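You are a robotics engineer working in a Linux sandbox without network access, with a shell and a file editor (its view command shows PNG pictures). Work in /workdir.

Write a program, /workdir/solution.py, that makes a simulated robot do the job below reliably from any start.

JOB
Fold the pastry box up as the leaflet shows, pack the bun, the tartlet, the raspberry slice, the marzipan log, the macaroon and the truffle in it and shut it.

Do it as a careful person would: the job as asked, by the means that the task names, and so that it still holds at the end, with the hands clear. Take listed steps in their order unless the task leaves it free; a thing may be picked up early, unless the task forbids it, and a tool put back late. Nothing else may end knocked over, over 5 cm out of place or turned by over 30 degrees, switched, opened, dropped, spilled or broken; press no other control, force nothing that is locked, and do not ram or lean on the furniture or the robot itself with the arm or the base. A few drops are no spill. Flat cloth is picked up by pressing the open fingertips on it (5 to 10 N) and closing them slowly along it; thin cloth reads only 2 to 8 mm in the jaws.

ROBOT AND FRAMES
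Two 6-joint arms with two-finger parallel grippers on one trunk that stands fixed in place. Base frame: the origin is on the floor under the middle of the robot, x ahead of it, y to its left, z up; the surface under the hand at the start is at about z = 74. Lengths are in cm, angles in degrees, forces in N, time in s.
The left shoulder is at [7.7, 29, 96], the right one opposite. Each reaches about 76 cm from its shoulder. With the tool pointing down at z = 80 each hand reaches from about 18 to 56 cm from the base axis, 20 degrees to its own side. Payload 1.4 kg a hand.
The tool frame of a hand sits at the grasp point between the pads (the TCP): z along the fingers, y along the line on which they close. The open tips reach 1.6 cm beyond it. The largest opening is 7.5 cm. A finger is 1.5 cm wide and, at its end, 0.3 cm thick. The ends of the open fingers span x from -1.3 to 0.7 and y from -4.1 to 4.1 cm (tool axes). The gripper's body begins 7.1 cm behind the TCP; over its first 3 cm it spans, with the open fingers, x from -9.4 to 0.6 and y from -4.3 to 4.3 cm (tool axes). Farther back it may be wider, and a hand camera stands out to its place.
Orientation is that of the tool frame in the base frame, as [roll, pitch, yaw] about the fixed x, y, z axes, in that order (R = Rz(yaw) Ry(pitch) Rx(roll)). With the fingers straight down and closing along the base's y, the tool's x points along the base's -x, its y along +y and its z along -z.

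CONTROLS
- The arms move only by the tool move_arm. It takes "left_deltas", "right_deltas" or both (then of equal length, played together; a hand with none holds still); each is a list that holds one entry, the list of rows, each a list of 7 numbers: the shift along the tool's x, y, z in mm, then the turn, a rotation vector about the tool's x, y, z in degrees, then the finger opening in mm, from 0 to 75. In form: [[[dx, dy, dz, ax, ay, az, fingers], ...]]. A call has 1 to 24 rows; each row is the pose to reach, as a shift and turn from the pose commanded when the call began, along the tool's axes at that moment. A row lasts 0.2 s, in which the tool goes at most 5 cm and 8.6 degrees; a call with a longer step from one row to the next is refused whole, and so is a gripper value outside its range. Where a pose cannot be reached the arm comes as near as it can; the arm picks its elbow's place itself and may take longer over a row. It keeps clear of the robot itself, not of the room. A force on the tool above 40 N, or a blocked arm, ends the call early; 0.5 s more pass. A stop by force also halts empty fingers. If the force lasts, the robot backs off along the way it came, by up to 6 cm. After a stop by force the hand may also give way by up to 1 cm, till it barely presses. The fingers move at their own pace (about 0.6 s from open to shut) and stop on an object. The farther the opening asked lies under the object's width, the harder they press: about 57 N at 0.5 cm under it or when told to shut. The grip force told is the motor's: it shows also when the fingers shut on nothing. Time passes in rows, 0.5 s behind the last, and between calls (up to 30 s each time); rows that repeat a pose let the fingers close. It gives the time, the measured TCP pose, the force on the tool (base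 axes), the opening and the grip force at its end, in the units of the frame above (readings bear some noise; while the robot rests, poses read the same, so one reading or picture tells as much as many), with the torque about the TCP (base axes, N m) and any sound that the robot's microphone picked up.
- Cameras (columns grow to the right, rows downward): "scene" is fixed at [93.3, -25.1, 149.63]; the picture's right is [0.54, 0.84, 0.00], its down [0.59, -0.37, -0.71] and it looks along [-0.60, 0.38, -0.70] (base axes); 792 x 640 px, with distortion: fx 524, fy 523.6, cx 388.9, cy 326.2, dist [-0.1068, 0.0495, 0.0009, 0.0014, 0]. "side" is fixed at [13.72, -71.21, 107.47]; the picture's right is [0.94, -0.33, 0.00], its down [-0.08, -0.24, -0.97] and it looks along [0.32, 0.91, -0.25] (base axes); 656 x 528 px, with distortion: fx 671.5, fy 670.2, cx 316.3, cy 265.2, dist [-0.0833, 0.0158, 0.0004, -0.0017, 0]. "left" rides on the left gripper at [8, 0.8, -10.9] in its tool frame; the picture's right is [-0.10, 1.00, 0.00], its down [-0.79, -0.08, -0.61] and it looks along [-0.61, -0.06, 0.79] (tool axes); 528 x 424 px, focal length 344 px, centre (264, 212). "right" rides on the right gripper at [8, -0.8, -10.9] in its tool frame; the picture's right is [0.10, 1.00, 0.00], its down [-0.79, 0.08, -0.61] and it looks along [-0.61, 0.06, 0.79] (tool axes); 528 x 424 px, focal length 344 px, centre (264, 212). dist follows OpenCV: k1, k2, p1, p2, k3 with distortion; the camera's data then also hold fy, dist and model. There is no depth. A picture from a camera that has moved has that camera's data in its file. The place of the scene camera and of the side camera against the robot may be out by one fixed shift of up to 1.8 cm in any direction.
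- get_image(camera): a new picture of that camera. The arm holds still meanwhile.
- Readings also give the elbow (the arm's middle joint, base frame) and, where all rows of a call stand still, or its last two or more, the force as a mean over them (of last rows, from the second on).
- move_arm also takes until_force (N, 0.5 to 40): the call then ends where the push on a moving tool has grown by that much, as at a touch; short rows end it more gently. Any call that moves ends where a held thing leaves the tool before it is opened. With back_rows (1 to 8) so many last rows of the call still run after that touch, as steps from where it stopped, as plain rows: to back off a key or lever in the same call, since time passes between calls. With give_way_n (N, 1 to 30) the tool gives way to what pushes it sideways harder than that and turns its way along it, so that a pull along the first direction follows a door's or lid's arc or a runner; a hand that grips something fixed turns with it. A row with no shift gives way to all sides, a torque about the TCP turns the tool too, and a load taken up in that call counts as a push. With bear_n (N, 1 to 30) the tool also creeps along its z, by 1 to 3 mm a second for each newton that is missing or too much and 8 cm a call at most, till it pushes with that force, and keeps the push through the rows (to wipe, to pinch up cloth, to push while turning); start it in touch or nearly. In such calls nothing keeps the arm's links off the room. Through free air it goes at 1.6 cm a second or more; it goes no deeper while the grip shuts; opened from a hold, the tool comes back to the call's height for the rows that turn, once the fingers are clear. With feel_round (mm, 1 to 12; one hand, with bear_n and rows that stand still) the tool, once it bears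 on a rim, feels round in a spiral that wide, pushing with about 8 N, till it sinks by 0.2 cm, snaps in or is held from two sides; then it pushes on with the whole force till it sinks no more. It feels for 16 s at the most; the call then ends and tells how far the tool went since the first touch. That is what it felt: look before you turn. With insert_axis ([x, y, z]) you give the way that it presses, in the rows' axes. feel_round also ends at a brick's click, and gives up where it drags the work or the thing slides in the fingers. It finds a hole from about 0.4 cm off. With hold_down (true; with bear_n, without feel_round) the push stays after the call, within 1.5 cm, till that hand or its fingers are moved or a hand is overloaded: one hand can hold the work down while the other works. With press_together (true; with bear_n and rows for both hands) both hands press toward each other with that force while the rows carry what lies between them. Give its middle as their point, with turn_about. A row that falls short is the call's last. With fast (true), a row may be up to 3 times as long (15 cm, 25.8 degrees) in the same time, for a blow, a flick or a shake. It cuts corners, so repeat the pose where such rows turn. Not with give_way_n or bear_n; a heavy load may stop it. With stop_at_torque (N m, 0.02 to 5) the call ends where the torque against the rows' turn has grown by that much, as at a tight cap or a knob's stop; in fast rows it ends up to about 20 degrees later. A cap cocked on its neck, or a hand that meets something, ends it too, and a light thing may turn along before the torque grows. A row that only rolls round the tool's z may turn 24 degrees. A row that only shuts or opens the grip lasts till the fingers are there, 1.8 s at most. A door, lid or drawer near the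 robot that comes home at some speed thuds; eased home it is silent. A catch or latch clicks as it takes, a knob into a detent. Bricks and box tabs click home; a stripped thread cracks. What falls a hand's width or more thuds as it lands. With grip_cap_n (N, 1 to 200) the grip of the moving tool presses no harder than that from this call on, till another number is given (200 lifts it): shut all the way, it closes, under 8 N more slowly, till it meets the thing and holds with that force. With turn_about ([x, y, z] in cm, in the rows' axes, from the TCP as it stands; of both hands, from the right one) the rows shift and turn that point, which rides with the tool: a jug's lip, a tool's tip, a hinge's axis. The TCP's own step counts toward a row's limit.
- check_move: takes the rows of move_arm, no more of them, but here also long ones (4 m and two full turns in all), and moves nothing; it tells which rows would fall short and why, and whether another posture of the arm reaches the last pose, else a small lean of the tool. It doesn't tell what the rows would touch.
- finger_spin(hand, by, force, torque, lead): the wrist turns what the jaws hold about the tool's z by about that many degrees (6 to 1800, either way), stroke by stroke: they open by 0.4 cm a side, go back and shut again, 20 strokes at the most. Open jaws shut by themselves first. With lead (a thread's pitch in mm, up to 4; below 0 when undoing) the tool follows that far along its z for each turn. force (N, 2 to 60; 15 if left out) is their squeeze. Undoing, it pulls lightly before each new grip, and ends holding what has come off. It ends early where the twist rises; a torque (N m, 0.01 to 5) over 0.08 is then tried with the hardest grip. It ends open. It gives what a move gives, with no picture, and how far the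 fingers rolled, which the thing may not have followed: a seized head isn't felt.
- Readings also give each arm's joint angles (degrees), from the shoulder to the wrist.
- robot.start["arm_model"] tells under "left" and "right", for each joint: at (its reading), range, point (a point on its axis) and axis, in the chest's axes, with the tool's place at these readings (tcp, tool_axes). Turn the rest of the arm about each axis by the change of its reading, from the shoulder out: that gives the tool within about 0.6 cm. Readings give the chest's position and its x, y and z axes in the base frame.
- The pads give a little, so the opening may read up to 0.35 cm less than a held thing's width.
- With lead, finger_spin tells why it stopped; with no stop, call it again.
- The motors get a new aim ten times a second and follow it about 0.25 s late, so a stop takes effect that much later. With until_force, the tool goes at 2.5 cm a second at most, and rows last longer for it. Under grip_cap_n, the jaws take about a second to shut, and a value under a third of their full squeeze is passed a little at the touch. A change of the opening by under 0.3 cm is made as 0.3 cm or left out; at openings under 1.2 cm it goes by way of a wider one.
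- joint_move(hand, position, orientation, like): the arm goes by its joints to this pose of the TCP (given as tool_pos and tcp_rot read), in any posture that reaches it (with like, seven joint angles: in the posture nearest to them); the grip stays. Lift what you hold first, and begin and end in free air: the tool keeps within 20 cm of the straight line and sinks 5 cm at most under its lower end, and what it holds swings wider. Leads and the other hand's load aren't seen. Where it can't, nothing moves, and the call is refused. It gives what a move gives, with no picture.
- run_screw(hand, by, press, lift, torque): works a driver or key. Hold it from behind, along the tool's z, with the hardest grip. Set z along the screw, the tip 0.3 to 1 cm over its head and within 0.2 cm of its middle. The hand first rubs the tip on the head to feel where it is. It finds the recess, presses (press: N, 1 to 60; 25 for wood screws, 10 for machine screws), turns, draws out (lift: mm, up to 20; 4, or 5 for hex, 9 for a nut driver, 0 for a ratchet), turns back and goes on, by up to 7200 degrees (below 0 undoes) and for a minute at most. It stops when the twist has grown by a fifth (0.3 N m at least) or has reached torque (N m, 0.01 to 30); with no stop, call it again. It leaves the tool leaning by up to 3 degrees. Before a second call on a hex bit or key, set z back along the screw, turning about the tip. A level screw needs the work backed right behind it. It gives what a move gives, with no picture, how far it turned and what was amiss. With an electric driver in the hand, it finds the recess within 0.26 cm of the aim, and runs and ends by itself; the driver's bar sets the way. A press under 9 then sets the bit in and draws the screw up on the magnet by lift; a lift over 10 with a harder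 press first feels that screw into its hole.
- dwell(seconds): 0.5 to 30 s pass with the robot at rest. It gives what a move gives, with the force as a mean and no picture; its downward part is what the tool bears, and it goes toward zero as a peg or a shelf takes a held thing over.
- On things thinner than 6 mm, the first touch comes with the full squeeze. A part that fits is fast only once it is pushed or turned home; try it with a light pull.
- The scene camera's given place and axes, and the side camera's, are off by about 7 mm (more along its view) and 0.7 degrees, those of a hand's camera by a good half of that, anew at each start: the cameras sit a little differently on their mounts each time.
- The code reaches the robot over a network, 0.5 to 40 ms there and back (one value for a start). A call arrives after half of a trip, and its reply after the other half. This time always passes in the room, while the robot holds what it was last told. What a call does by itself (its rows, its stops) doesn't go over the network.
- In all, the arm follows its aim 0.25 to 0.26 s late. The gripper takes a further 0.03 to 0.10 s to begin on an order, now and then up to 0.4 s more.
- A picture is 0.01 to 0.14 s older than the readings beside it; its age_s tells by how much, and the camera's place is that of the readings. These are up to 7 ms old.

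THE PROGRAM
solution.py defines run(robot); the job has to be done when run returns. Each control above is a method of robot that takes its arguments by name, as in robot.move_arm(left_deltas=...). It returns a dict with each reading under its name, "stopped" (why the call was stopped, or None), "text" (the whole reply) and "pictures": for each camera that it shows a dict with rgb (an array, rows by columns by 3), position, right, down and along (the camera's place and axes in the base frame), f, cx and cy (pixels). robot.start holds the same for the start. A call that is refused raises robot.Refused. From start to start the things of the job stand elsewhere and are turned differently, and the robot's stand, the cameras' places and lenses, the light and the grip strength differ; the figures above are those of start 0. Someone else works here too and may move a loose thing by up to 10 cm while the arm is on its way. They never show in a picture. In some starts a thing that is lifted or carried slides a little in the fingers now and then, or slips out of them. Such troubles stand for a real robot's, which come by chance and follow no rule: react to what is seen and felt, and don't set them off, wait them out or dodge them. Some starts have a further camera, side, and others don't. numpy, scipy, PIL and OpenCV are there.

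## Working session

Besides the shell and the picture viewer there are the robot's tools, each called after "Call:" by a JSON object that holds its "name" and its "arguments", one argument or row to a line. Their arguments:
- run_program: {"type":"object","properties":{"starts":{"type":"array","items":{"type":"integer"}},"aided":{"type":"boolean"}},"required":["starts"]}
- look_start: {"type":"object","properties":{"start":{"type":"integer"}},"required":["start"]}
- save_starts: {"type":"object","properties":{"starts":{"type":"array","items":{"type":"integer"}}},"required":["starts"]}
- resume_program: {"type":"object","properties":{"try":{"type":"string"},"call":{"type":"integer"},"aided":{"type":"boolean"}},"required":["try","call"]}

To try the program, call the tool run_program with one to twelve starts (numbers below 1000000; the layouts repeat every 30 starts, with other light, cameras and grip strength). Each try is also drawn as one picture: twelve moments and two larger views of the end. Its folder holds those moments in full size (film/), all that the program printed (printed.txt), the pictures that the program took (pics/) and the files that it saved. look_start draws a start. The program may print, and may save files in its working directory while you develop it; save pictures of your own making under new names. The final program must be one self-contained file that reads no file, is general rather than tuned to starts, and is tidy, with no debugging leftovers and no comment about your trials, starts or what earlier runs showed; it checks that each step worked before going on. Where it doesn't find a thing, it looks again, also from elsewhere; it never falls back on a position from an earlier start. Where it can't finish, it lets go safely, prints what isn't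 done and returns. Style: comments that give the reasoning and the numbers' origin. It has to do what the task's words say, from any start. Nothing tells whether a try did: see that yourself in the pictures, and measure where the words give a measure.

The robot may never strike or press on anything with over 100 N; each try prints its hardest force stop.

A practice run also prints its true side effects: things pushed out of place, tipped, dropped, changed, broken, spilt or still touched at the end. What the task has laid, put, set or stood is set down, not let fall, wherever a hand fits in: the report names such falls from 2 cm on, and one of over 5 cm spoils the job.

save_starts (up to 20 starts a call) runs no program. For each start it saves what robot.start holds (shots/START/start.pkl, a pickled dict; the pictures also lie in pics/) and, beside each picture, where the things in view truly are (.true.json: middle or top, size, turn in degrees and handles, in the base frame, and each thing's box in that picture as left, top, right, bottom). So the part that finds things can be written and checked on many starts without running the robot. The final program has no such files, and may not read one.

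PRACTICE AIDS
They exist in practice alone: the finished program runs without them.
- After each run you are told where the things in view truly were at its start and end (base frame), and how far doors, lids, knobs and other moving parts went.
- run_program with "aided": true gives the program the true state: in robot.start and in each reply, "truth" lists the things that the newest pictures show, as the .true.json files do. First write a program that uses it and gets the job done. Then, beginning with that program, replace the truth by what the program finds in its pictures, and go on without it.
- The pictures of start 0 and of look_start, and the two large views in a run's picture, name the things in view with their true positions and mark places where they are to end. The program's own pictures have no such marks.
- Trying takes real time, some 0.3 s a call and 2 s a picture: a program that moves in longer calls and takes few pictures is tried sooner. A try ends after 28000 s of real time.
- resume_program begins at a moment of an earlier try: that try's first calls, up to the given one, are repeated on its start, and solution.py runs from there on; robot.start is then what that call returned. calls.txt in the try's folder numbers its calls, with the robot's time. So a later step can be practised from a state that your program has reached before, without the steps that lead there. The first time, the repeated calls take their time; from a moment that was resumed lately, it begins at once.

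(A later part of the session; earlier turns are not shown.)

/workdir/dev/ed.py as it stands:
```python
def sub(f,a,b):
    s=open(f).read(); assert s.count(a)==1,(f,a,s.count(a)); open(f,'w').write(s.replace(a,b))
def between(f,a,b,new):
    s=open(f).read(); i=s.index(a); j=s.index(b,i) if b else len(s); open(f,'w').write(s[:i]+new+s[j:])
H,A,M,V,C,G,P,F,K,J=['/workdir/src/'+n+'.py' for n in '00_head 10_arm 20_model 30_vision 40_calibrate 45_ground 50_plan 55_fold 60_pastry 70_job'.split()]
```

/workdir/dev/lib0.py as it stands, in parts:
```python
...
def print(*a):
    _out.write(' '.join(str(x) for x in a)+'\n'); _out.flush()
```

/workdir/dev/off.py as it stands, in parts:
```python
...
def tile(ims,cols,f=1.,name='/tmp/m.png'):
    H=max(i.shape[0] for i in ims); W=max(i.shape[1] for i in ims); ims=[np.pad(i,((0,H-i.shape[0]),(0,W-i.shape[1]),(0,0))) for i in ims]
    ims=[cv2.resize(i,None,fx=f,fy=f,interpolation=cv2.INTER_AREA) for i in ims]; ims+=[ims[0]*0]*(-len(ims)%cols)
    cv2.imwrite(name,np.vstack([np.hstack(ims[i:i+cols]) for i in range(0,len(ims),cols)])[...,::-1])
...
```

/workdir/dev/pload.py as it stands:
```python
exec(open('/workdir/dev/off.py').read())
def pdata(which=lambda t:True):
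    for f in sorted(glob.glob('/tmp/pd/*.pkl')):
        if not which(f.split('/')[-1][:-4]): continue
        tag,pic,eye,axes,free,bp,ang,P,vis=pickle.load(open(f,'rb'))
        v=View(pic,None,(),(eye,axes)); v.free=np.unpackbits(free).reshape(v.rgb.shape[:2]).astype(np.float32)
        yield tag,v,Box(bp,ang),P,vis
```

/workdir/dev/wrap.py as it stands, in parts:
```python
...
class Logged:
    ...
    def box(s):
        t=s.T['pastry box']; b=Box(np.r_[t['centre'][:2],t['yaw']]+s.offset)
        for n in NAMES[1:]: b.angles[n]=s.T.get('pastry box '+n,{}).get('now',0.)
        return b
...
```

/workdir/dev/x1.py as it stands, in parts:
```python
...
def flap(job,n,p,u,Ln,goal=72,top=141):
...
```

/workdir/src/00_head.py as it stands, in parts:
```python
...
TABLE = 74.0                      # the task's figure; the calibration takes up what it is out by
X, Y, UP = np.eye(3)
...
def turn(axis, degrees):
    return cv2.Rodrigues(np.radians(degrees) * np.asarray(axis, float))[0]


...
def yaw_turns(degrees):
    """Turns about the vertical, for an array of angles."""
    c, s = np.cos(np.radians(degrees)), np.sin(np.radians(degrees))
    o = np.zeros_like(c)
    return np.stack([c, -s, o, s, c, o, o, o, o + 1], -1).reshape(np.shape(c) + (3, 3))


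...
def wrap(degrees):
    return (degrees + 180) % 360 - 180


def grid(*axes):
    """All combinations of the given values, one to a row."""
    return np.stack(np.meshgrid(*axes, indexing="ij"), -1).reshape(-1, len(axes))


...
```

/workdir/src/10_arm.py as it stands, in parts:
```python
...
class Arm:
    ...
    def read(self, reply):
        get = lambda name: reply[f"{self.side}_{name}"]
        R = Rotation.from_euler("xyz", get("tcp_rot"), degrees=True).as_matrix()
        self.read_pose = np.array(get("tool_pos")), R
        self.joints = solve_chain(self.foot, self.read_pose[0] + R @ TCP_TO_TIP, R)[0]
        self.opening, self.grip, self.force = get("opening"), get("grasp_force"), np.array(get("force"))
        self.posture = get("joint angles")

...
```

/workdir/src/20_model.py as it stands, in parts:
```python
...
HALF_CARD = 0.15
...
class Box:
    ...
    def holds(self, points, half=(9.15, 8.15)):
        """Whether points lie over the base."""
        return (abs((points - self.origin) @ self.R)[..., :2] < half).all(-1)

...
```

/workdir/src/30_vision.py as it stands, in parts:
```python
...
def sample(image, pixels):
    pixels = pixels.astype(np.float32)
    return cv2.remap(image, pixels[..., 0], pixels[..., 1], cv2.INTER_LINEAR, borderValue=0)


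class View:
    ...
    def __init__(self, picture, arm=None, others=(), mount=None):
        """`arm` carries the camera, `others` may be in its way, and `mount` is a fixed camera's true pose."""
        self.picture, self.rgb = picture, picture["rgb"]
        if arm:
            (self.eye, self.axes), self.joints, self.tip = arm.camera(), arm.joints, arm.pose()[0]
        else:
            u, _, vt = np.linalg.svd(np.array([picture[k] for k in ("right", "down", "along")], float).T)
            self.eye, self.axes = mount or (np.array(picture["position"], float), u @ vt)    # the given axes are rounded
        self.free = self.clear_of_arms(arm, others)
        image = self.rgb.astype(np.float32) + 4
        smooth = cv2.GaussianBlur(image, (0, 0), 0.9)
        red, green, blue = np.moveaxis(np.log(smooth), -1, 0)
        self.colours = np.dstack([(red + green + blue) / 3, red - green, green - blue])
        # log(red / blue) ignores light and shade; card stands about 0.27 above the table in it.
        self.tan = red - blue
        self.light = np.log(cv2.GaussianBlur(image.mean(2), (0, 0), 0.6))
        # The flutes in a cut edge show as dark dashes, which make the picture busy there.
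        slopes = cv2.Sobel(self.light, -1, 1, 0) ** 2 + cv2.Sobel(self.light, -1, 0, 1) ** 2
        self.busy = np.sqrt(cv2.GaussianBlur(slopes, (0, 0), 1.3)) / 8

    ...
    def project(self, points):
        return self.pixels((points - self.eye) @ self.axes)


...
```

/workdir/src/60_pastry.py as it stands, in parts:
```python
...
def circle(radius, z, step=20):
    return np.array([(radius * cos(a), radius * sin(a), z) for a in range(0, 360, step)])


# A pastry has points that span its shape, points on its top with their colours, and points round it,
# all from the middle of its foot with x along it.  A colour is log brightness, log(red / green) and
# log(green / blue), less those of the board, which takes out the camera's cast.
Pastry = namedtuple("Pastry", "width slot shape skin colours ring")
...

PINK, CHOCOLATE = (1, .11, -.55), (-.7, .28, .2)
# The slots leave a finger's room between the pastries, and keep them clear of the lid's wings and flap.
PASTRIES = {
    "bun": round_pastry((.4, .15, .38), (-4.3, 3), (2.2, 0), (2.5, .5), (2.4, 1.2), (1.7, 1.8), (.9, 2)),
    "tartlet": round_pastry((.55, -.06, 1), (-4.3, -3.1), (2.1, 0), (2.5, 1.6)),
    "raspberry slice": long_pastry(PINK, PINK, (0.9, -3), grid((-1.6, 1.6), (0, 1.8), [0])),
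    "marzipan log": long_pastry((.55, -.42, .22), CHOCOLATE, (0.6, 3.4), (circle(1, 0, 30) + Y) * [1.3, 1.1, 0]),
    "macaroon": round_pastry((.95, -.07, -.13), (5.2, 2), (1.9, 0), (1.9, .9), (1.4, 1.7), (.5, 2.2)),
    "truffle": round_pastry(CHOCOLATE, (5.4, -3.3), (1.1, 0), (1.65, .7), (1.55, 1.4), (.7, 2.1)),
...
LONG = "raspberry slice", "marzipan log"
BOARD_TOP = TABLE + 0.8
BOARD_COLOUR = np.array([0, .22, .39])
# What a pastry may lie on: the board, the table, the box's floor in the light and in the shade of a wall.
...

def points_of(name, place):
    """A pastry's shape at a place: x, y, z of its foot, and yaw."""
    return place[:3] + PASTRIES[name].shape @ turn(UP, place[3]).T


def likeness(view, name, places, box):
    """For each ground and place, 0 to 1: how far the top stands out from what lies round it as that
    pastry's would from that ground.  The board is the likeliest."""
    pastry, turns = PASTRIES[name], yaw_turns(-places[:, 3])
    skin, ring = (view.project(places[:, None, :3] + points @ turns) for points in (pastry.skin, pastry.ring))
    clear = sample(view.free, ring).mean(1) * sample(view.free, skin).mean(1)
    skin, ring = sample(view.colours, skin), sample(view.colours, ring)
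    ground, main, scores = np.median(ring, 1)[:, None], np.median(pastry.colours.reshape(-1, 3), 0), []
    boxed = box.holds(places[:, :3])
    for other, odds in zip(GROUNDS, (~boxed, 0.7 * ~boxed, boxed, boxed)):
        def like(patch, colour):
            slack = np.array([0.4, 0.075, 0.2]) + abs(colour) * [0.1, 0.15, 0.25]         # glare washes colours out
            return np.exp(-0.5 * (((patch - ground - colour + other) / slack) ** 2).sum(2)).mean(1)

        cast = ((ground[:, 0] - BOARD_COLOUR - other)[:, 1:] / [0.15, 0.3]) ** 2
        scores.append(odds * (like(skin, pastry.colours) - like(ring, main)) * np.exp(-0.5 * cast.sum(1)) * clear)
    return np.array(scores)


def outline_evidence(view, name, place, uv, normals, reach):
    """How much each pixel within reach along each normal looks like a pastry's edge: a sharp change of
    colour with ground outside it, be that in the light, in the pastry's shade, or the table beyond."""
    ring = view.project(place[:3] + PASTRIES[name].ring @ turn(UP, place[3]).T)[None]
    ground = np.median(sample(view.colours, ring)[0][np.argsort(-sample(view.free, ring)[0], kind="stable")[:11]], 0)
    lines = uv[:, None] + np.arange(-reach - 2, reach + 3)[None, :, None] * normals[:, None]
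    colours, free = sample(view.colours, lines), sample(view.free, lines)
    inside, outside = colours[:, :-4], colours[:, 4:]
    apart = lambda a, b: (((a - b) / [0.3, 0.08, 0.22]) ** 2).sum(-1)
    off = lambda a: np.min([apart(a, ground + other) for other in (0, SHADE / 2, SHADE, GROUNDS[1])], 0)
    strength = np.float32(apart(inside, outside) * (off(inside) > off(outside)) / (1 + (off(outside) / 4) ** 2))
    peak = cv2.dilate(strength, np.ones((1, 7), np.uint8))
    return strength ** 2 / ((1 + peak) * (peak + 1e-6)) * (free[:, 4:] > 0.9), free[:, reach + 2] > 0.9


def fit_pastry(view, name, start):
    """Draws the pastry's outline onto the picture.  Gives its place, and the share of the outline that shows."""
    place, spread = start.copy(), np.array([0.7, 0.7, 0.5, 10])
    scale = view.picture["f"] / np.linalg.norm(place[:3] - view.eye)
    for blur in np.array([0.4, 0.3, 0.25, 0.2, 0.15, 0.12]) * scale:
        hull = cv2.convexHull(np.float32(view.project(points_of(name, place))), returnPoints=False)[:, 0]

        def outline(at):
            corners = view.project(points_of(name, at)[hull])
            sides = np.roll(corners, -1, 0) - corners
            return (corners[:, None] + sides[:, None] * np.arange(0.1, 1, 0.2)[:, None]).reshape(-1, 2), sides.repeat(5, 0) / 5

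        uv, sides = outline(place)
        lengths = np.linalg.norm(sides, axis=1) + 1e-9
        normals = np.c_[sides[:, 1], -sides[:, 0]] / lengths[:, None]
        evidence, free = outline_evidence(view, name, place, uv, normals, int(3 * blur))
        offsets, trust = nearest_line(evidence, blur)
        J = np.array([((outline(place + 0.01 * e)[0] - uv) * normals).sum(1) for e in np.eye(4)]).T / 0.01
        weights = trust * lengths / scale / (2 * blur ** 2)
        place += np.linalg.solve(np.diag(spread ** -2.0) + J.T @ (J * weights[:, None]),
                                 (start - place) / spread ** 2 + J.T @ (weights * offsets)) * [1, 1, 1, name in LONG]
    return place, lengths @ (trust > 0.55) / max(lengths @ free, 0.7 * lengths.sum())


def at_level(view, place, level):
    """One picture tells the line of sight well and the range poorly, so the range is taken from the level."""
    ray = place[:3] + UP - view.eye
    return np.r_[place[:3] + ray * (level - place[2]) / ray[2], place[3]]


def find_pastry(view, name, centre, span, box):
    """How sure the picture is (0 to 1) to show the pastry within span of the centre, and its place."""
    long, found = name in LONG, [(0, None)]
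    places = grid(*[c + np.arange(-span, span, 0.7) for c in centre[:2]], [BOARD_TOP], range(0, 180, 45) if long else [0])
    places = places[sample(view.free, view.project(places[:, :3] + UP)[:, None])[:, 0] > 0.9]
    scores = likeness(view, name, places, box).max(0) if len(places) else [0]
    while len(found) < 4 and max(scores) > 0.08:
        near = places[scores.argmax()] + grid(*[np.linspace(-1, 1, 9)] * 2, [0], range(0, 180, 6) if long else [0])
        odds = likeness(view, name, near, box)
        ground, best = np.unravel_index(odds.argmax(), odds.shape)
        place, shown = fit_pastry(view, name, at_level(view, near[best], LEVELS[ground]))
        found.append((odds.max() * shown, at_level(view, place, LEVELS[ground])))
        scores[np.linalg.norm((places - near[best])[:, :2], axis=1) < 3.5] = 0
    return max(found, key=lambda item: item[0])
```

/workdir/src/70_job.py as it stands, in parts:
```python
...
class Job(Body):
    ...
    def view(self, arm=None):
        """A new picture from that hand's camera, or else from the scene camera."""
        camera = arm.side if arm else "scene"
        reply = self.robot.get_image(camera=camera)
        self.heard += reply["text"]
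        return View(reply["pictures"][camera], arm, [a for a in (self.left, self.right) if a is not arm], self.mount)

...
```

```bash
cd /workdir; cp src/60_pastry.py dev/old_60_pastry.py; cp src/30_vision.py dev/old_30_vision.py; python - <<'EOF'
exec(open('/workdir/dev/ed.py').read())
sub(V,'''        smooth = cv2.GaussianBlur(image, (0, 0), 0.9)
        red, green, blue = np.moveaxis(np.log(smooth), -1, 0)
        self.colours = np.dstack([(red + green + blue) / 3, red - green, green - blue])
        # log(red / blue) ignores light and shade; card stands about 0.27 above the table in it.
        self.tan = red - blue
''','''        smooth = cv2.GaussianBlur(image, (0, 0), 0.9)
        # The cameras deepen dark colours, each by its own amount; adding some grey evens that out.
        red, green, blue = np.moveaxis(np.log(smooth + 26), -1, 0)
        self.colours = np.dstack([(red + green + blue) / 3, red - green, green - blue])
        # log(red / blue) ignores light and shade; card stands about 0.27 above the table in it.
        self.tan = np.log(smooth[..., 0] / smooth[..., 2])
''')
sub(K,'''A colour is log brightness, log(red / green) and
# log(green / blue), less those of the board, which takes out the camera's cast.''','''A colour is log brightness (less the board's),
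# log(red / green) and log(green / blue).''')
sub(K,'(1, .11, -.55), (-.7, .28, .2)','(.85, .3, -.07), (-.25, .29, .28)')
sub(K,'(.4, .15, .38)','(.38, .28, .6)'); sub(K,'(.55, -.06, 1)','(.55, .15, 1.1)'); sub(K,'(.55, -.42, .22)','(.58, -.15, .49)'); sub(K,'(.95, -.07, -.13)','(.62, .15, .33)')
between(K,'BOARD_COLOUR =','def points_of','''# What a pastry may lie on: the board, the table and the box's floor.
GROUNDS = np.array([(0, .17, .33), (.72, .08, .14), (-.1, .21, .43)])
LEVELS = np.array([BOARD_TOP, TABLE, TABLE + 2 * HALF_CARD])
SHADE = np.array([-0.5, 0, 0.05])
SURE = 0.13                      # other things score 0.11 at most


''')
between(K,'def likeness','def fit_pastry','''def likeness(view, name, places, box):
    """For each ground and place, 0 to 1: how much more the top than what lies round it is coloured like
    that pastry.  The board is the likeliest ground."""
    pastry, turns = PASTRIES[name], yaw_turns(-places[:, 3])
    skin, ring = (view.project(places[:, None, :3] + points @ turns) for points in (pastry.skin, pastry.ring))
    clear = sample(view.free, ring).mean(1) * sample(view.free, skin).mean(1)
    skin, ring = sample(view.colours, skin), sample(view.colours, ring)
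    round_it, main, scores = np.median(ring, 1)[:, None], np.median(pastry.colours.reshape(-1, 3), 0), []
    boxed = box.holds(places[:, :3])
    for ground, odds in zip(GROUNDS, (~boxed, 0.7 * ~boxed, boxed)):
        def like(patch, colour):
            slack = np.array([0.3, 0.06, 0.08]) + abs(colour) * [0, 0.05, 0.28]           # glare washes colours out
            return np.exp(-0.5 * (((patch - colour - (round_it - ground) * X) / slack) ** 2).sum(2)).mean(1)

        cast = ((round_it[:, 0] - ground)[:, 1:] / [0.12, 0.25]) ** 2
        scores.append(odds * (like(skin, pastry.colours) - like(ring, main)) * np.exp(-0.5 * cast.sum(1)) * clear)
    return np.array(scores)


def outline_evidence(view, name, place, uv, normals, reach):
    """How much each pixel within reach along each normal looks like a pastry's edge: a sharp change of
    colour with ground outside it, be that in the light, in the pastry's shade, or the table beyond."""
    ring = view.project(place[:3] + PASTRIES[name].ring @ turn(UP, place[3]).T)[None]
    ground = np.median(sample(view.colours, ring)[0][np.argsort(-sample(view.free, ring)[0], kind="stable")[:11]], 0)
    lines = uv[:, None] + np.arange(-reach - 2, reach + 3)[None, :, None] * normals[:, None]
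    colours, free = sample(view.colours, lines), sample(view.free, lines)
    inside, outside = colours[:, :-4], colours[:, 4:]
    apart = lambda a, b: (((a - b) / [0.2, 0.05, 0.12]) ** 2).sum(-1)
    off = lambda a: np.min([apart(a, ground + other) for other in (0, SHADE / 2, SHADE, GROUNDS[1] - GROUNDS[0])], 0)
    strength = np.float32(apart(inside, outside) * (off(inside) > off(outside)) / (1 + (off(outside) / 4) ** 2))
    peak = cv2.dilate(strength, np.ones((1, 7), np.uint8))
    return strength ** 2 / ((1 + peak) * (peak + 1e-6)) * (free[:, 4:] > 0.9), free[:, reach + 2] > 0.9


''')
between(K,'def find_pastry',None,'''def candidates(view, name, centre, span, box):
    """The three places within span of the centre that look most like the pastry, each with how sure that is (0 to 1)."""
    long, found = name in LONG, []
    places = grid(*[c + np.arange(-span, span, 0.7) for c in centre[:2]], [BOARD_TOP], range(0, 180, 45) if long else [0])
    places = places[sample(view.free, view.project(places[:, :3] + UP).reshape(-1, len(np.arange(-span, span, 0.7)), 2)).ravel() > 0.9]
    scores = likeness(view, name, places, box).max(0) if len(places) else [0]
    while len(found) < 3 and max(scores) > 0.1:
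        near = places[scores.argmax()] + grid(*[np.linspace(-1, 1, 9)] * 2, [0], range(0, 180, 6) if long else [0])
        odds = likeness(view, name, near, box)
        ground, best = np.unravel_index(odds.argmax(), odds.shape)
        place, shown = fit_pastry(view, name, at_level(view, near[best], LEVELS[ground]))
        found.append((odds.max() * shown, name, at_level(view, place, LEVELS[ground])))
        scores[np.linalg.norm((places - near[best])[:, :2], axis=1) < 3.5] = 0
    return found


def find_pastries(view, centre, span, box):
    """Gives each pastry's sureness and place.  The surest choose first, so none is taken for another."""
    found = {}
    for sure, name, place in sorted((c for name in PASTRIES for c in candidates(view, name, centre, span, box)), key=lambda c: -c[0]):
        if name not in found and all(np.linalg.norm((place - other)[:2]) > 2.8 for _, other in found.values()):
            found[name] = sure, place
    return found


''')
EOF
cat > dev/t28.py <<'EOF'
# pastry finder: true scores against false scores over the data set
exec(open('/workdir/dev/pload.py').read())
import time
from multiprocessing import Pool
if len(sys.argv)>1: exec(open(sys.argv[1]).read())
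def one(tag0):
  out=[]
  for tag,v,b,P,vis in pdata(lambda t:t==tag0):
    scene=tag.endswith('s')
    mid=np.array([47,-12.]) if scene else (v.eye+v.axes[:,2]*(75-v.eye[2])/v.axes[2,2])[:2]
    if not scene and not tag.endswith('r'): mid=np.mean([P[n][:2] for n in vis],0)
    C=[c for n in PASTRIES for c in candidates(v,n,mid,29 if scene else 20,b)]
    for n in PASTRIES:
        if n not in P: continue
        d=lambda p:np.linalg.norm((p-P[n])[:2])
        if n in vis and abs(P[n][:2]-mid).max()<19:
            s,p=max([(s,p) for s,m,p in C if m==n and d(p)<2]+[(0,None)],key=lambda x:x[0])
            rival=max([s2 for s2,m,q in C if m!=n and d(q)<2.8]+[0])
            out.append(('T',n,tag,s,rival,d(p) if s else 0,abs(wrap(2*(p[3]-P[n][3]))/2) if s and n in LONG else 0))
        for s,m,p in C:
            if m==n and d(p)>3 and not any(m2!=n and s2>s and np.linalg.norm((q-p)[:2])<2.8 for s2,m2,q in C):
                near=[m for m in P if np.linalg.norm((P[m]-p)[:2])<2.8]
                out.append(('F',n,tag,s,near[0][:4] if near else 'box' if b.holds(p[:3]) else '%d,%d'%tuple(p[:2])))
  return out
t0=time.time()
with Pool(2) as p: O=sum(p.map(one,[f.split('/')[-1][:-4] for f in sorted(glob.glob('/tmp/pd/*.pkl'))]),[])
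pickle.dump(O,open('/tmp/t28.pkl','wb'))
for n in PASTRIES:
    for sc in (False,True):
        t=sorted((o[3],o[2]) for o in O if o[:2]==('T',n) and o[2].endswith('s')==sc); f=sorted(((o[3],o[2],o[4]) for o in O if o[:2]==('F',n) and o[2].endswith('s')==sc),reverse=True)
        print(n[:5],'scene' if sc else 'hand ',len(t),'med %.2f'%np.median([x[0] for x in t]),'low',' '.join('%.2f/%s'%x for x in t[:5]),'| false',' '.join('%.2f/%s/%s'%x for x in f[:4]))
    e=sorted(((o[5],o[6],o[2]) for o in O if o[:2]==('T',n) and not o[2].endswith('s')),reverse=True); print('      err med %.2f'%np.median([x[0] for x in e]),' '.join('%.1f/%s'%(x[0],x[2]) for x in e[:3]),'yaw',sorted(((round(x[1]),x[2]) for x in e),reverse=True)[:4] if n in LONG else '','beaten',[o[2] for o in O if o[:2]==('T',n) and o[4]>o[3]])
print(time.time()-t0)
EOF
OMP_NUM_THREADS=1 python dev/t28.py
```

```text
bun hand  49 med 0.37 low 0.08/s128r 0.10/58:767 0.13/58:773 0.14/58:785 0.17/58:779 | false 0.09/59:842/box 0.09/41:714/23,-51 0.09/58:963/maca 0.09/56:902/box
bun scene 35 med 0.36 low 0.00/s122s 0.00/s128s 0.00/s2s 0.08/s105s 0.08/s15s | false 0.13/s24s/74,-33 0.12/s136s/38,-41 0.11/s133s/69,-44 0.09/s21s/65,-38
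      err med 0.22 1.3/58:767 1.1/s8r 1.0/s128r yaw  beaten ['s105s', 's128r', 's26s']
tartl hand  53 med 0.58 low 0.00/58:805 0.13/59:736 0.20/58:802 0.31/s133r 0.31/s22r | false 0.07/58:942/maca 0.03/s127r/47,-19
tartl scene 35 med 0.60 low 0.12/s3s 0.21/s115s 0.30/s104s 0.32/s122s 0.44/s139s | false 0.05/s133s/63,-41 0.03/s114s/55,-32
      err med 0.27 1.8/58:802 1.2/58:904 1.0/58:836 yaw  beaten ['58:805', '59:736', 's3s']
raspb hand  65 med 0.76 low 0.21/s128r 0.24/s107r 0.24/s25r 0.32/s104r 0.39/s12r | false 0.25/58:904/box 0.08/59:749/28,-8 0.02/56:862/45,-12 0.01/56:877/42,-15
raspb scene 42 med 0.66 low 0.10/s23s 0.23/s20s 0.25/s2s 0.27/s121s 0.39/s122s | false 0.12/s113s/32,0
      err med 0.15 1.2/58:904 1.0/s104r 0.5/14:751 yaw [(8, 's133r'), (8, 's128r'), (4, 's107r'), (4, 's106r')] beaten []
marzi hand  74 med 0.43 low 0.12/41:745 0.15/14:769 0.16/41:709 0.16/s118r 0.19/s127r | false 0.11/59:805/box 0.09/s9r/37,-52 0.09/41:755/33,-42 0.08/59:825/15,-5
marzi scene 44 med 0.38 low 0.05/s105s 0.06/s104s 0.11/s134s 0.13/s14s 0.18/s128s | false 0.11/s137s/truf 0.10/s137s/49,-2 0.06/s11s/38,-17 0.06/s17s/39,-13
      err med 0.19 1.2/58:904 0.8/58:942 0.8/58:963 yaw [(73, '59:714'), (73, '41:745'), (72, '41:709'), (57, 's118r')] beaten ['14:769']
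macar hand  43 med 0.59 low 0.00/58:942 0.00/58:963 0.26/s22r 0.27/58:931 0.31/s104r | false 0.36/s120r/42,-46 0.19/s0r/38,-37 0.17/14:717/23,2 0.17/59:736/tart
macar scene 38 med 0.47 low 0.24/s130s 0.24/s110s 0.28/s28s 0.34/s122s 0.38/s114s | false 0.18/s3s/tart 0.18/s26s/bun 0.17/s105s/bun 0.15/s14s/35,-31
      err med 0.20 1.1/58:931 1.0/s100r 0.9/s128r yaw  beaten ['58:942', '58:963']
truff hand  57 med 0.50 low 0.00/s19r 0.12/58:963 0.20/59:847 0.25/s12r 0.29/s101r | false 0.19/14:769/marz 0.16/58:724/55,-15 0.15/s14r/35,-6 0.12/58:942/box
truff scene 45 med 0.48 low 0.00/s137s 0.32/s139s 0.33/s24s 0.34/s17s 0.34/s126s | false 0.19/s113s/33,-9 0.17/s114s/45,4 0.15/s22s/54,-8 0.15/s139s/75,-38
      err med 0.13 0.8/s107r 0.8/s29r 0.7/s128r yaw  beaten ['s137s']
55.763190507888794
```

```bash
cd /workdir; cat > dev/t29.py <<'EOF'
# tag,name pairs: crops with the true (magenta) and found (cyan) outlines
exec(open('/workdir/dev/pload.py').read())
ims=[]
for a in sys.argv[1:]:
  tg,nm=a.split(',')
  for tag,v,b,P,vis in pdata(lambda t:t==tg):
    n=[k for k in PASTRIES if k.startswith(nm)][0]; C=candidates(v,n,P[n],3,b); u,w=np.int32(v.project(P[n][:3]+UP)); r=int(5*v.picture['f']/np.linalg.norm(P[n][:3]-v.eye))
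    k=260/(2*r); im=cv2.resize(np.pad(v.rgb,((r,r),(r,r),(0,0)))[w:w+2*r,u:u+2*r],(260,260),interpolation=cv2.INTER_CUBIC)
    for pl,col in [(P[n],(255,0,255))]+[(c[2],(0,255,255)) for c in C[:1]]:
        h=cv2.convexHull(np.float32((v.project(points_of(n,pl))-[u-r,w-r]+.5)*k)); cv2.polylines(im,[np.int32(h*8)],True,col,1,cv2.LINE_AA,3)
    cv2.putText(im,tag+' %.2f %.2f'%(likeness(v,n,P[n][None],b).max(),C[0][0] if C else 0),(5,15),0,.5,(255,255,0),1); ims.append(im)
tile(ims,6)
EOF
python dev/t29.py 59:714,marz 41:745,marz 41:709,marz s118r,marz 14:769,marz s127r,marz 58:767,bun 58:773,bun s128r,bun s122s,bun s2s,bun s105s,bun 58:805,tart 59:736,tart s3s,tart 58:942,maca s19r,truf s137s,truf
```

```text
(no output)
```

View /tmp/m.png

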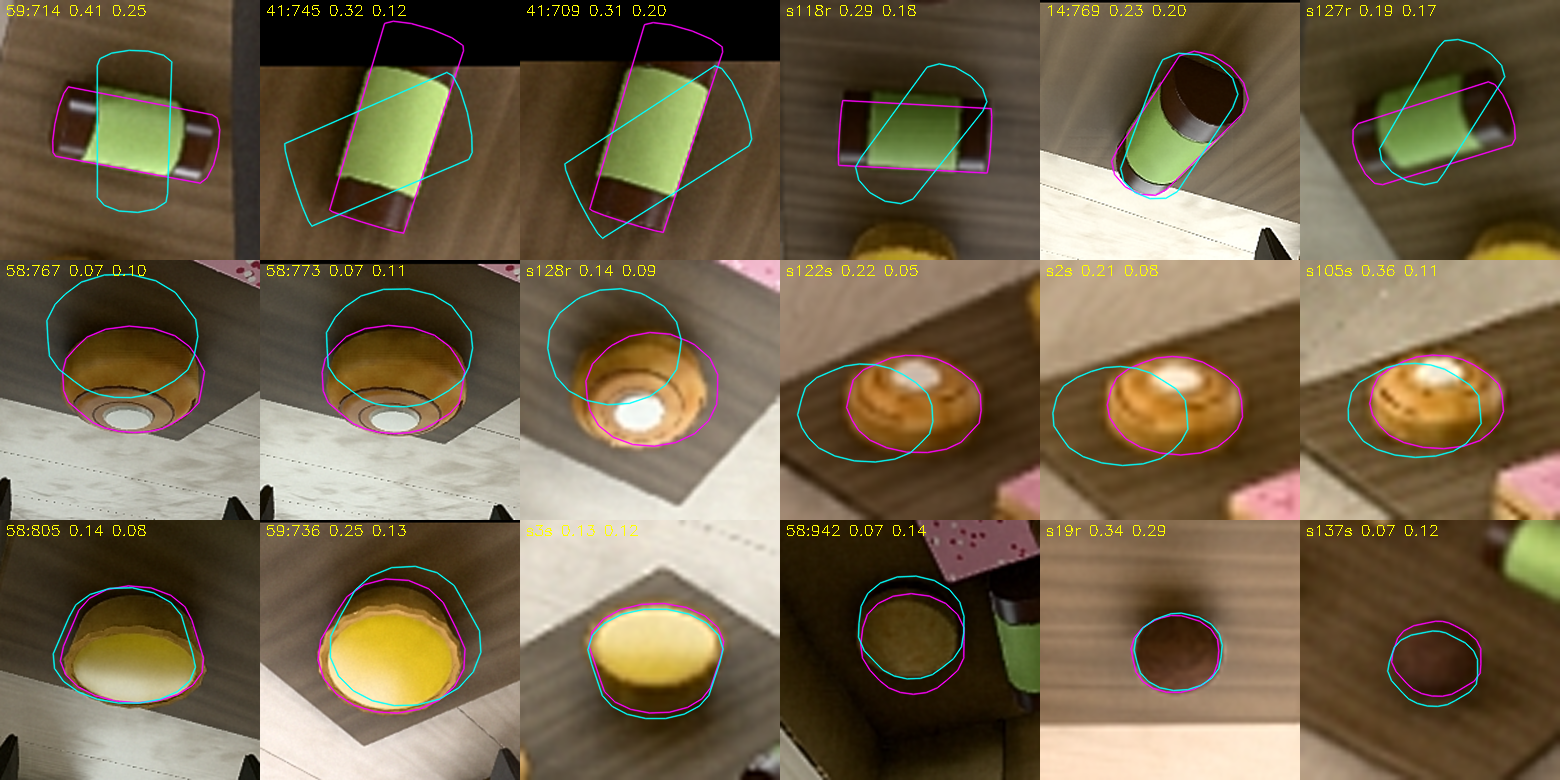

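```bash
cd /workdir; python - <<'EOF'
exec(open('/workdir/dev/ed.py').read())
between(K,'# A pastry has points','LONG =','''# A pastry has points that span its shape, patches of points with their colours, and points round it,
# all from the middle of its foot with x along it.  A colour is log brightness (less the board's),
# log(red / green) and log(green / blue).
Pastry = namedtuple("Pastry", "width slot shape patches ring")


def round_pastry(slot, profile, colour, *patches):
    radius, top = np.max(profile, 0)
    skin = np.r_[circle(0.55 * radius, top - 0.15, 45), circle(0.82 * radius, 1.5, 30)]
    return Pastry(2 * radius, slot, np.concatenate([circle(*ring) for ring in profile]), [(skin, colour), *patches], circle(radius + 0.7, 1.3, 24))


def long_pastry(slot, section, colour, ends):
    """5.4 cm long, with the given cross section."""
    half, top = section.max(0)[:2]
    rows = lambda *xs: grid(xs, np.array([-0.75, -0.25, 0.25, 0.75]) * half, [0.85 * top])
    ring = np.r_[grid((-2.2, -1.1, 0, 1.1, 2.2), (-half - 0.6, half + 0.6), [1.5]), grid((-3.4, 3.4), (-1, 0, 1), [1.5])]
    return Pastry(2 * half, slot, np.array([(x, y, z) for x in (-2.7, 2.7) for y, z, _ in section]),
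                  [(rows(-1.3, -0.45, 0.45, 1.3), colour), (rows(-2.4, -2, 2, 2.4), ends)], ring)


PINK, CHOCOLATE, WHITE = np.array([(.85, .3, -.07), (-.25, .29, .28), (1, .02, .03)])
# The slots leave a finger's room between the pastries, and keep them clear of the lid's wings and flap.
PASTRIES = {
    "bun": round_pastry((-4.3, 3), [(2.2, 0), (2.5, .5), (2.4, 1.2), (1.7, 1.8), (.9, 2)], (.36, .29, .62), (circle(0.35, 2, 60), (.8, .05, .08))),
    "tartlet": round_pastry((-4.3, -3.1), [(2.1, 0), (2.5, 1.6)], (.55, .15, 1.15)),
    "raspberry slice": long_pastry((0.9, -3), grid((-1.6, 1.6), (0, 1.8), [0]), PINK, PINK),
    "marzipan log": long_pastry((0.6, 3.4), (circle(1, 0, 30) + Y) * [1.3, 1.1, 0], (.58, -.15, .49), CHOCOLATE),
    "macaroon": round_pastry((5.2, 2), [(1.9, 0), (1.9, .9), (1.4, 1.7), (.5, 2.2)], (.62, .15, .33)),
    "truffle": round_pastry((5.4, -3.3), [(1.1, 0), (1.65, .7), (1.55, 1.4), (.7, 2.1)], CHOCOLATE),
}
''')
between(K,'def likeness','def outline_evidence','''def like(seen, colour):
    """0 to 1.  Glare turns part of a colour to white; that counts for less."""
    def match(colour):
        return np.exp(-0.5 * (((seen - colour) / ([0.3, 0.055, 0.08] + abs(colour) * [0, 0.05, 0.25])) ** 2).sum(-1))
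    return np.maximum(match(np.array(colour)), GLARE * match(colour + 0.4 * (WHITE - colour)))

GLARE = 0.7

def likeness(view, name, places, box):
    """For each ground and place, 0 to 1: how much more the top than what lies round it is coloured like
    that pastry.  The board is the likeliest ground."""
    pastry, turns, boxed = PASTRIES[name], yaw_turns(-places[:, 3]), box.holds(places[:, :3])
    read = lambda image, points: sample(image, view.project(places[:, None, :3] + points @ turns))
    ring, skins = read(view.colours, pastry.ring), [(read(view.colours, points), colour) for points, colour in pastry.patches]
    clear = read(view.free, np.r_[pastry.ring, pastry.patches[0][0]]).mean(1) ** 2
    scores = []
    for ground, odds in zip(GROUNDS, (~boxed, 0.7 * ~boxed, boxed)):
        off = np.median(ring, 1)[:, None] - ground
        gains = [like(skin - off * X, colour).mean(1) - like(ring - off * X, colour).mean(1) for skin, colour in skins]
        gain = np.minimum(0.6 * gains[0] + 0.4 * gains[-1], 2 * gains[0])
        scores.append(odds * clear * gain * np.exp(-0.5 * ((off[:, 0, 1:] / [0.12, 0.25]) ** 2).sum(1)))
    return np.array(scores)


''')
EOF
OMP_NUM_THREADS=1 python dev/t28.py
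```

```text
bun hand  49 med 0.51 low 0.00/58:767 0.00/58:773 0.00/58:779 0.00/58:785 0.24/s128r | false 0.06/s111r/57,-39 0.05/58:963/maca 0.05/56:877/25,-17 0.04/s18r/25,-53
bun scene 35 med 0.49 low 0.22/s7s 0.24/s2s 0.30/s122s 0.31/s3s 0.32/s126s | false 0.06/s118s/18,-9 0.04/s19s/19,-29 0.03/s101s/20,-32 0.03/s23s/31,0
      err med 0.12 1.1/s8r 0.6/58:798 0.6/58:820 yaw  beaten ['58:767', '58:773', '58:779', '58:785']
tartl hand  53 med 0.56 low 0.16/58:805 0.25/s22r 0.28/s19r 0.28/58:802 0.28/s20r | false 
tartl scene 35 med 0.56 low 0.15/s115s 0.15/s3s 0.27/s122s 0.30/s104s 0.38/s139s | false 0.04/s119s/34,-4
      err med 0.26 1.2/58:904 1.0/58:836 0.9/s128r yaw  beaten ['s3s']
raspb hand  65 med 0.70 low 0.21/s107r 0.22/s128r 0.27/s104r 0.27/s25r 0.29/s12r | false 0.10/59:861/box 0.09/s137r/46,-13 0.04/58:785/58,0 0.02/56:862/45,-11
raspb scene 42 med 0.58 low 0.21/s20s 0.23/s121s 0.24/s23s 0.26/s2s 0.33/s136s | false 0.15/s130s/41,-11 0.14/s133s/62,-25 0.13/s100s/41,-11 0.08/s114s/54,-9
      err med 0.19 1.2/58:904 1.1/s104r 0.6/59:861 yaw [(8, 's128r'), (6, 's133r'), (6, '58:891'), (4, 's100r')] beaten []
marzi hand  74 med 0.34 low 0.05/s19r 0.11/s118r 0.12/41:709 0.13/s127r 0.15/59:714 | false 
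marzi scene 44 med 0.27 low 0.04/s105s 0.10/s135s 0.11/s14s 0.12/s122s 0.12/s8s | false 
      err med 0.15 1.2/58:904 0.9/s128r 0.8/58:942 yaw [(88, 's19r'), (85, 's22r'), (80, 's118r'), (71, '59:714')] beaten []
macar hand  43 med 0.56 low 0.00/58:942 0.00/58:963 0.26/58:931 0.32/s104r 0.33/s131r | false 0.33/s120r/42,-46 0.18/s0r/38,-37 0.17/58:891/41,24 0.14/58:776/52,-8
macar scene 38 med 0.46 low 0.22/s130s 0.29/s110s 0.30/s122s 0.33/s28s 0.37/s137s | false 0.16/s3s/tart 0.14/s14s/35,-31 0.11/s1s/43,4 0.10/s123s/38,-39
      err med 0.18 1.1/58:931 1.0/s100r 0.9/s128r yaw  beaten ['58:942', '58:963']
truff hand  57 med 0.36 low 0.00/41:709 0.00/41:711 0.00/41:745 0.00/41:747 0.00/s106r | false 0.13/s119r/40,0 0.13/59:718/39,0 0.12/41:733/box 0.12/59:720/23,0
truff scene 45 med 0.38 low 0.00/s17s 0.15/s137s 0.16/s12s 0.17/s13s 0.20/s103s | false 0.17/s113s/33,-9 0.14/s114s/45,4 0.13/s21s/32,-14 0.12/s139s/74,-34
      err med 0.10 1.4/59:811 1.3/s101r 1.2/s12r yaw  beaten []
104.85205578804016
```

```bash
cd /workdir; cat > dev/t31.py <<'EOF'
exec(open('/workdir/dev/pload.py').read())
n='marzipan log'; p=PASTRIES[n]
for tag,v,b,P,vis in pdata(lambda t:t in('59:714','s118r','s19r','s22r','s127r','41:709','s105s','s135s')):
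    t=P[n]; rd=lambda pts:sample(v.colours,v.project(t[:3]+pts@turn(UP,t[3]).T)[None])[0]
    g=np.median(rd(p.ring),0); print(tag,'ground',g)
    e=rd(p.patches[1][0])-g; s=rd(grid((-.9,0,.9),(-2,2),[1.87]))-g
    print('  ends L',e[:,0].round(1),'\n  rg',e[:,1],'\n  gb',e[:,2],'\n  side L',s[:,0],'rg',s[:,1],'gb',s[:,2])
EOF
python dev/t31.py
```

```text
41:709 ground [4.29 0.19 0.29]
  ends L [ 0.2 -0.  -0.3 -0.3  0.2 -0.  -0.3 -0.3  0.1 -0.6 -4.3 -4.3 -4.3 -4.3 -4.3 -4.3] 
  rg [ 0.07  0.16  0.22  0.15  0.08  0.15  0.21  0.18  0.13  0.14 -0.19 -0.19 -0.19 -0.19 -0.19 -0.19] 
  gb [-0.16 -0.08  0.14  0.01 -0.14 -0.09  0.16  0.03 -0.11 -0.01 -0.29 -0.29 -0.29 -0.29 -0.29 -0.29] 
  side L [ 0.23 -0.31  0.15 -0.39  0.19 -0.38] rg [ 0.01  0.03  0.01  0.04 -0.    0.04] gb [-0.    0.25  0.03  0.27  0.01  0.23]
59:714 ground [4.58 0.17 0.28]
  ends L [ 0.  -0.4 -0.2  0.3  0.2 -0.5 -0.3  0.3  0.4 -0.5 -0.3  0.   0.4 -0.4 -0.3  0. ] 
  rg [-0.03  0.18  0.12 -0.05 -0.08  0.22  0.12 -0.05 -0.13  0.19  0.12 -0.01 -0.11  0.19  0.13  0.01] 
  gb [-0.17  0.15 -0.08 -0.16 -0.27  0.15 -0.08 -0.18 -0.26  0.12 -0.04 -0.04 -0.29  0.04 -0.11 -0.06] 
  side L [-0.39  0.14 -0.16  0.13 -0.21  0.14] rg [-0.14  0.   -0.24 -0.01 -0.23 -0.01] gb [ 0.31 -0.04  0.31 -0.02  0.33 -0.03]
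s105s ground [4.61 0.12 0.44]
  ends L [-0.6 -0.5 -0.4 -0.1 -0.2 -0.5 -0.4 -0.2 -0.5 -0.3  0.   0.1  0.  -0.3 -0.2  0.2] 
  rg [ 0.13  0.2   0.19  0.09 -0.08  0.09  0.13  0.08  0.09 -0.03 -0.11 -0.08  0.05  0.08  0.01 -0.05] 
  gb [ 0.05  0.04  0.02 -0.08  0.05  0.09  0.05 -0.04  0.03  0.1   0.04 -0.02 -0.19 -0.05 -0.02 -0.13] 
  side L [ 0.09 -0.11  0.12 -0.11 -0.42 -0.04] rg [-0.29  0.07 -0.26  0.06 -0.04  0.04] gb [ 0.29 -0.03  0.23 -0.03  0.12 -0.05]
s118r ground [4.43 0.11 0.19]
  ends L [-0.5 -0.4  0.3  0.3 -0.6 -0.5  0.3  0.3 -0.7 -0.5  0.2  0.1 -0.6 -0.5  0.2  0.1] 
  rg [ 0.18  0.17 -0.05 -0.04  0.23  0.2  -0.06 -0.04  0.21  0.18 -0.05  0.01  0.23  0.21 -0.03  0.02] 
  gb [ 0.05  0.   -0.19 -0.13  0.13  0.08 -0.2  -0.13  0.15  0.12 -0.17 -0.03  0.11  0.06 -0.18 -0.04] 
  side L [-0.05  0.04 -0.04 -0.06 -0.05 -0.11] rg [-0.31  0.02 -0.31  0.04 -0.31  0.05] gb [ 0.54 -0.01  0.53  0.04  0.53  0.07]
s127r ground [4.52 0.11 0.33]
  ends L [-0.6 -0.4  0.4 -0.  -0.5 -0.4  0.4 -0.1 -0.6 -0.2  0.1  0.  -0.5 -0.2  0.1  0.1] 
  rg [ 0.18  0.1  -0.09 -0.   -0.02  0.01 -0.13 -0.01  0.14 -0.03 -0.07 -0.01  0.11  0.05 -0.04 -0.  ] 
  gb [ 0.09 -0.09 -0.29 -0.06  0.26  0.04 -0.23 -0.02  0.16 -0.05 -0.16  0.    0.08 -0.12 -0.19 -0.02] 
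  side L [ 0.06 -0.05  0.08 -0.07  0.09 -0.04] rg [-0.33  0.01 -0.33  0.01 -0.31  0.02] gb [ 0.36 -0.01  0.35  0.01  0.28  0.01]
s135s ground [4.44 0.13 0.35]
  ends L [-0.4 -0.6 -0.5 -0.1 -0.  -0.3 -0.3 -0.1 -0.1  0.   0.4  0.6  0.3  0.   0.3  0.6] 
  rg [ 0.04  0.15  0.16  0.08 -0.14 -0.01  0.07  0.08  0.   -0.09 -0.13 -0.08 -0.   -0.01 -0.07 -0.06] 
  gb [ 0.15  0.09  0.06 -0.03  0.17  0.15  0.1  -0.   -0.02  0.08  0.   -0.12 -0.17 -0.05 -0.07 -0.17] 
  side L [ 0.19 -0.05  0.17 -0.02 -0.3   0.03] rg [-0.3   0.08 -0.25  0.08 -0.03  0.05] gb [ 0.35  0.01  0.26  0.01  0.11 -0.03]
s19r ground [4.86 0.17 0.23]
  ends L [ 0.   0.4 -0.7 -0.9 -0.   0.4 -0.7 -0.9  0.1  0.5 -0.6 -0.9  0.1  0.6 -0.5 -0.8] 
  rg [-0.   -0.07  0.23  0.25 -0.01 -0.08  0.2   0.22 -0.02 -0.09  0.16  0.25 -0.01 -0.09  0.16  0.23] 
  gb [-0.05 -0.17  0.19  0.3  -0.06 -0.16  0.2   0.33 -0.05 -0.17  0.11  0.3  -0.06 -0.18  0.01  0.22] 
  side L [-0.03 -0.25  0.03 -0.26  0.1  -0.26] rg [ 0.02 -0.25  0.01 -0.25 -0.   -0.24] gb [ 0.01  0.59 -0.01  0.6  -0.03  0.58]
s22r ground [4.51 0.17 0.25]
  ends L [-0.6 -0.5 -0.2  0.3 -0.7 -0.6 -0.2  0.4 -0.6 -0.6 -0.3  0.1 -0.6 -0.6 -0.4  0.2] 
  rg [ 0.19  0.17  0.07 -0.04  0.21  0.22  0.08 -0.07  0.16  0.1  -0.02 -0.06  0.16  0.21  0.15 -0.03] 
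  gb [ 0.13  0.09 -0.1  -0.17  0.09  0.14 -0.14 -0.21  0.09  0.17  0.12 -0.09  0.08  0.18  0.   -0.16] 
  side L [-0.13  0.06 -0.14  0.07 -0.1   0.09] rg [-0.26  0.01 -0.27  0.   -0.27  0.  ] gb [ 0.42 -0.    0.41  0.    0.42  0.01]
```

```bash
cd /workdir; python - <<'EOF'
exec(open('/workdir/dev/ed.py').read())
between(K,'def like(','def outline_evidence','''def like(seen, colour):
    """0 to 1.  A light colour may also be seen whitened by glare or in shade; that counts for less."""
    match = lambda colour: np.exp(-0.5 * (((seen - colour) / ([0.3, 0.055, 0.08] + abs(colour) * [0, 0.05, 0.25])) ** 2).sum(-1))
    colour = np.array(colour)
    return np.maximum(match(colour), GLARE * (colour[0] > 0) * np.maximum(match(0.6 * colour + 0.4 * WHITE), match(colour + 0.7 * SHADE)))

GLARE = 0.7
CAST = np.array([1,.4,.4])

def ring_round(view, name, places):
    """Pixels just outside the pastry's outline: beside its foot on the camera's side, and beside its top beyond."""
    ring = PASTRIES[name].ring @ yaw_turns(-places[:, 3])
    beyond = (ring * (places[:, None, :3] - view.eye)).sum(2, keepdims=True) / np.linalg.norm((places[:, None, :3] - view.eye)[..., :2], axis=2, keepdims=True)
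    return view.project(places[:, None, :3] + ring + np.clip(0.9 + beyond / 2, 0, 1.8) * UP)


def likeness(view, name, places, box):
    """For each ground and place, 0 to 1: how much more the top than what lies round it is coloured like
    that pastry.  The board is the likeliest ground."""
    colours = [colour for _, colour in PASTRIES[name].patches]
    pixels = [ring_round(view, name, places)] + [view.project(places[:, None, :3] + points @ yaw_turns(-places[:, 3])) for points, _ in PASTRIES[name].patches]
    clear = sample(view.free, np.concatenate(pixels, 1)).mean(1) ** 2
    ring, *skins = (sample(view.colours, uv) for uv in pixels)
    boxed, scores = box.holds(places[:, :3]), []
    for ground, odds in zip(GROUNDS, (~boxed, 0.7 * ~boxed, boxed)):
        off = np.median(ring, 1)[:, None] - ground
        gains = [like(skin - off * CAST, colour).mean(1) - (colour[0] < 0.7 or name in LONG) * like(ring - off * CAST, colour).mean(1) for skin, colour in zip(skins, colours)]
        gain = np.minimum(0.6 * gains[0] + 0.4 * gains[-1], 2 * gains[0])
        scores.append(odds * clear * gain * np.exp(-0.5 * ((off[:, 0, 1:] / [0.12, 0.25]) ** 2).sum(1)))
    return np.array(scores)


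''')
sub(K,'circle(radius + 0.7, 1.3, 24)','circle(radius + 0.5, 0, 24)')
sub(K,'(-half - 0.6, half + 0.6), [1.5]), grid((-3.4, 3.4), (-1, 0, 1), [1.5])]','(-half - 0.55, half + 0.55), [0]), grid((-3.3, 3.3), (-1, 0, 1), [0])]')
sub(K,'    ring = view.project(place[:3] + PASTRIES[name].ring @ turn(UP, place[3]).T)[None]\n','    ring = ring_round(view, name, place[None])\n')
EOF
OMP_NUM_THREADS=1 python dev/t28.py
```

```text
bun hand  49 med 0.47 low 0.00/58:767 0.00/58:779 0.18/58:785 0.20/58:773 0.28/s25r | false 0.09/58:820/43,6 0.09/58:904/43,5 0.08/s127r/59,-11 0.08/s100r/30,14
bun scene 35 med 0.52 low 0.29/s115s 0.32/s7s 0.36/s2s 0.36/s3s 0.37/s126s | false 0.10/s134s/68,-34 0.10/s132s/73,-41 0.09/s19s/19,-40 0.08/s122s/20,-41
      err med 0.18 1.1/s8r 0.6/58:798 0.6/58:820 yaw  beaten ['58:779']
tartl hand  53 med 0.57 low 0.24/58:805 0.27/s22r 0.32/58:802 0.33/s20r 0.34/59:736 | false 0.06/58:942/maca
tartl scene 35 med 0.62 low 0.17/s115s 0.18/s3s 0.43/s122s 0.46/s19s 0.46/s104s | false 0.04/s119s/34,-4
      err med 0.26 1.2/58:904 1.0/58:836 0.9/s128r yaw  beaten []
raspb hand  65 med 0.73 low 0.24/s128r 0.27/56:866 0.32/s107r 0.33/s104r 0.41/58:963 | false 0.08/58:855/54,-5 0.06/58:770/56,0 0.00/56:862/45,-11
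raspb scene 42 med 0.68 low 0.23/s23s 0.31/s2s 0.35/s121s 0.39/s20s 0.46/s115s | false 0.14/s130s/41,-12 0.13/s133s/63,-25
      err med 0.18 1.2/58:904 0.8/59:861 0.6/s104r yaw [(18, '56:866'), (7, 's128r'), (4, 's133r'), (4, 's100r')] beaten []
marzi hand  74 med 0.37 low 0.08/41:745 0.16/s19r 0.17/s127r 0.18/41:709 0.21/59:714 | false 
marzi scene 44 med 0.29 low 0.06/s105s 0.08/s122s 0.10/s135s 0.14/s8s 0.16/s27s | false 
      err med 0.16 1.2/58:904 0.8/s128r 0.8/58:942 yaw [(88, '59:714'), (71, '41:745'), (41, '41:709'), (9, 's5r')] beaten []
macar hand  43 med 0.38 low 0.00/58:942 0.00/58:963 0.20/s104r 0.23/58:931 0.25/58:928 | false 0.21/58:963/44,25 0.21/s120r/42,-46 0.18/58:942/42,24 0.18/59:794/11,-20
macar scene 38 med 0.33 low 0.00/s136s 0.14/s110s 0.17/s130s 0.17/s28s 0.20/s111s | false 0.14/s25s/50,-7 0.13/s14s/23,3 0.13/s26s/38,5 0.13/s18s/40,-15
      err med 0.18 1.1/58:931 1.0/s100r 0.9/s128r yaw  beaten ['58:942', '58:963']
truff hand  57 med 0.53 low 0.24/s19r 0.28/s12r 0.28/s101r 0.29/s107r 0.31/58:963 | false 0.14/41:733/box 0.13/59:861/box 0.12/59:720/box 0.12/s14r/35,-6
truff scene 45 med 0.60 low 0.32/s13s 0.34/s137s 0.39/s17s 0.39/s103s 0.42/s1s | false 0.19/s114s/45,4 0.15/s2s/74,-40 0.15/s27s/51,-14 0.14/s133s/53,-9
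      err med 0.15 0.8/s107r 0.8/s29r 0.7/s128r yaw  beaten []
130.77812576293945
```

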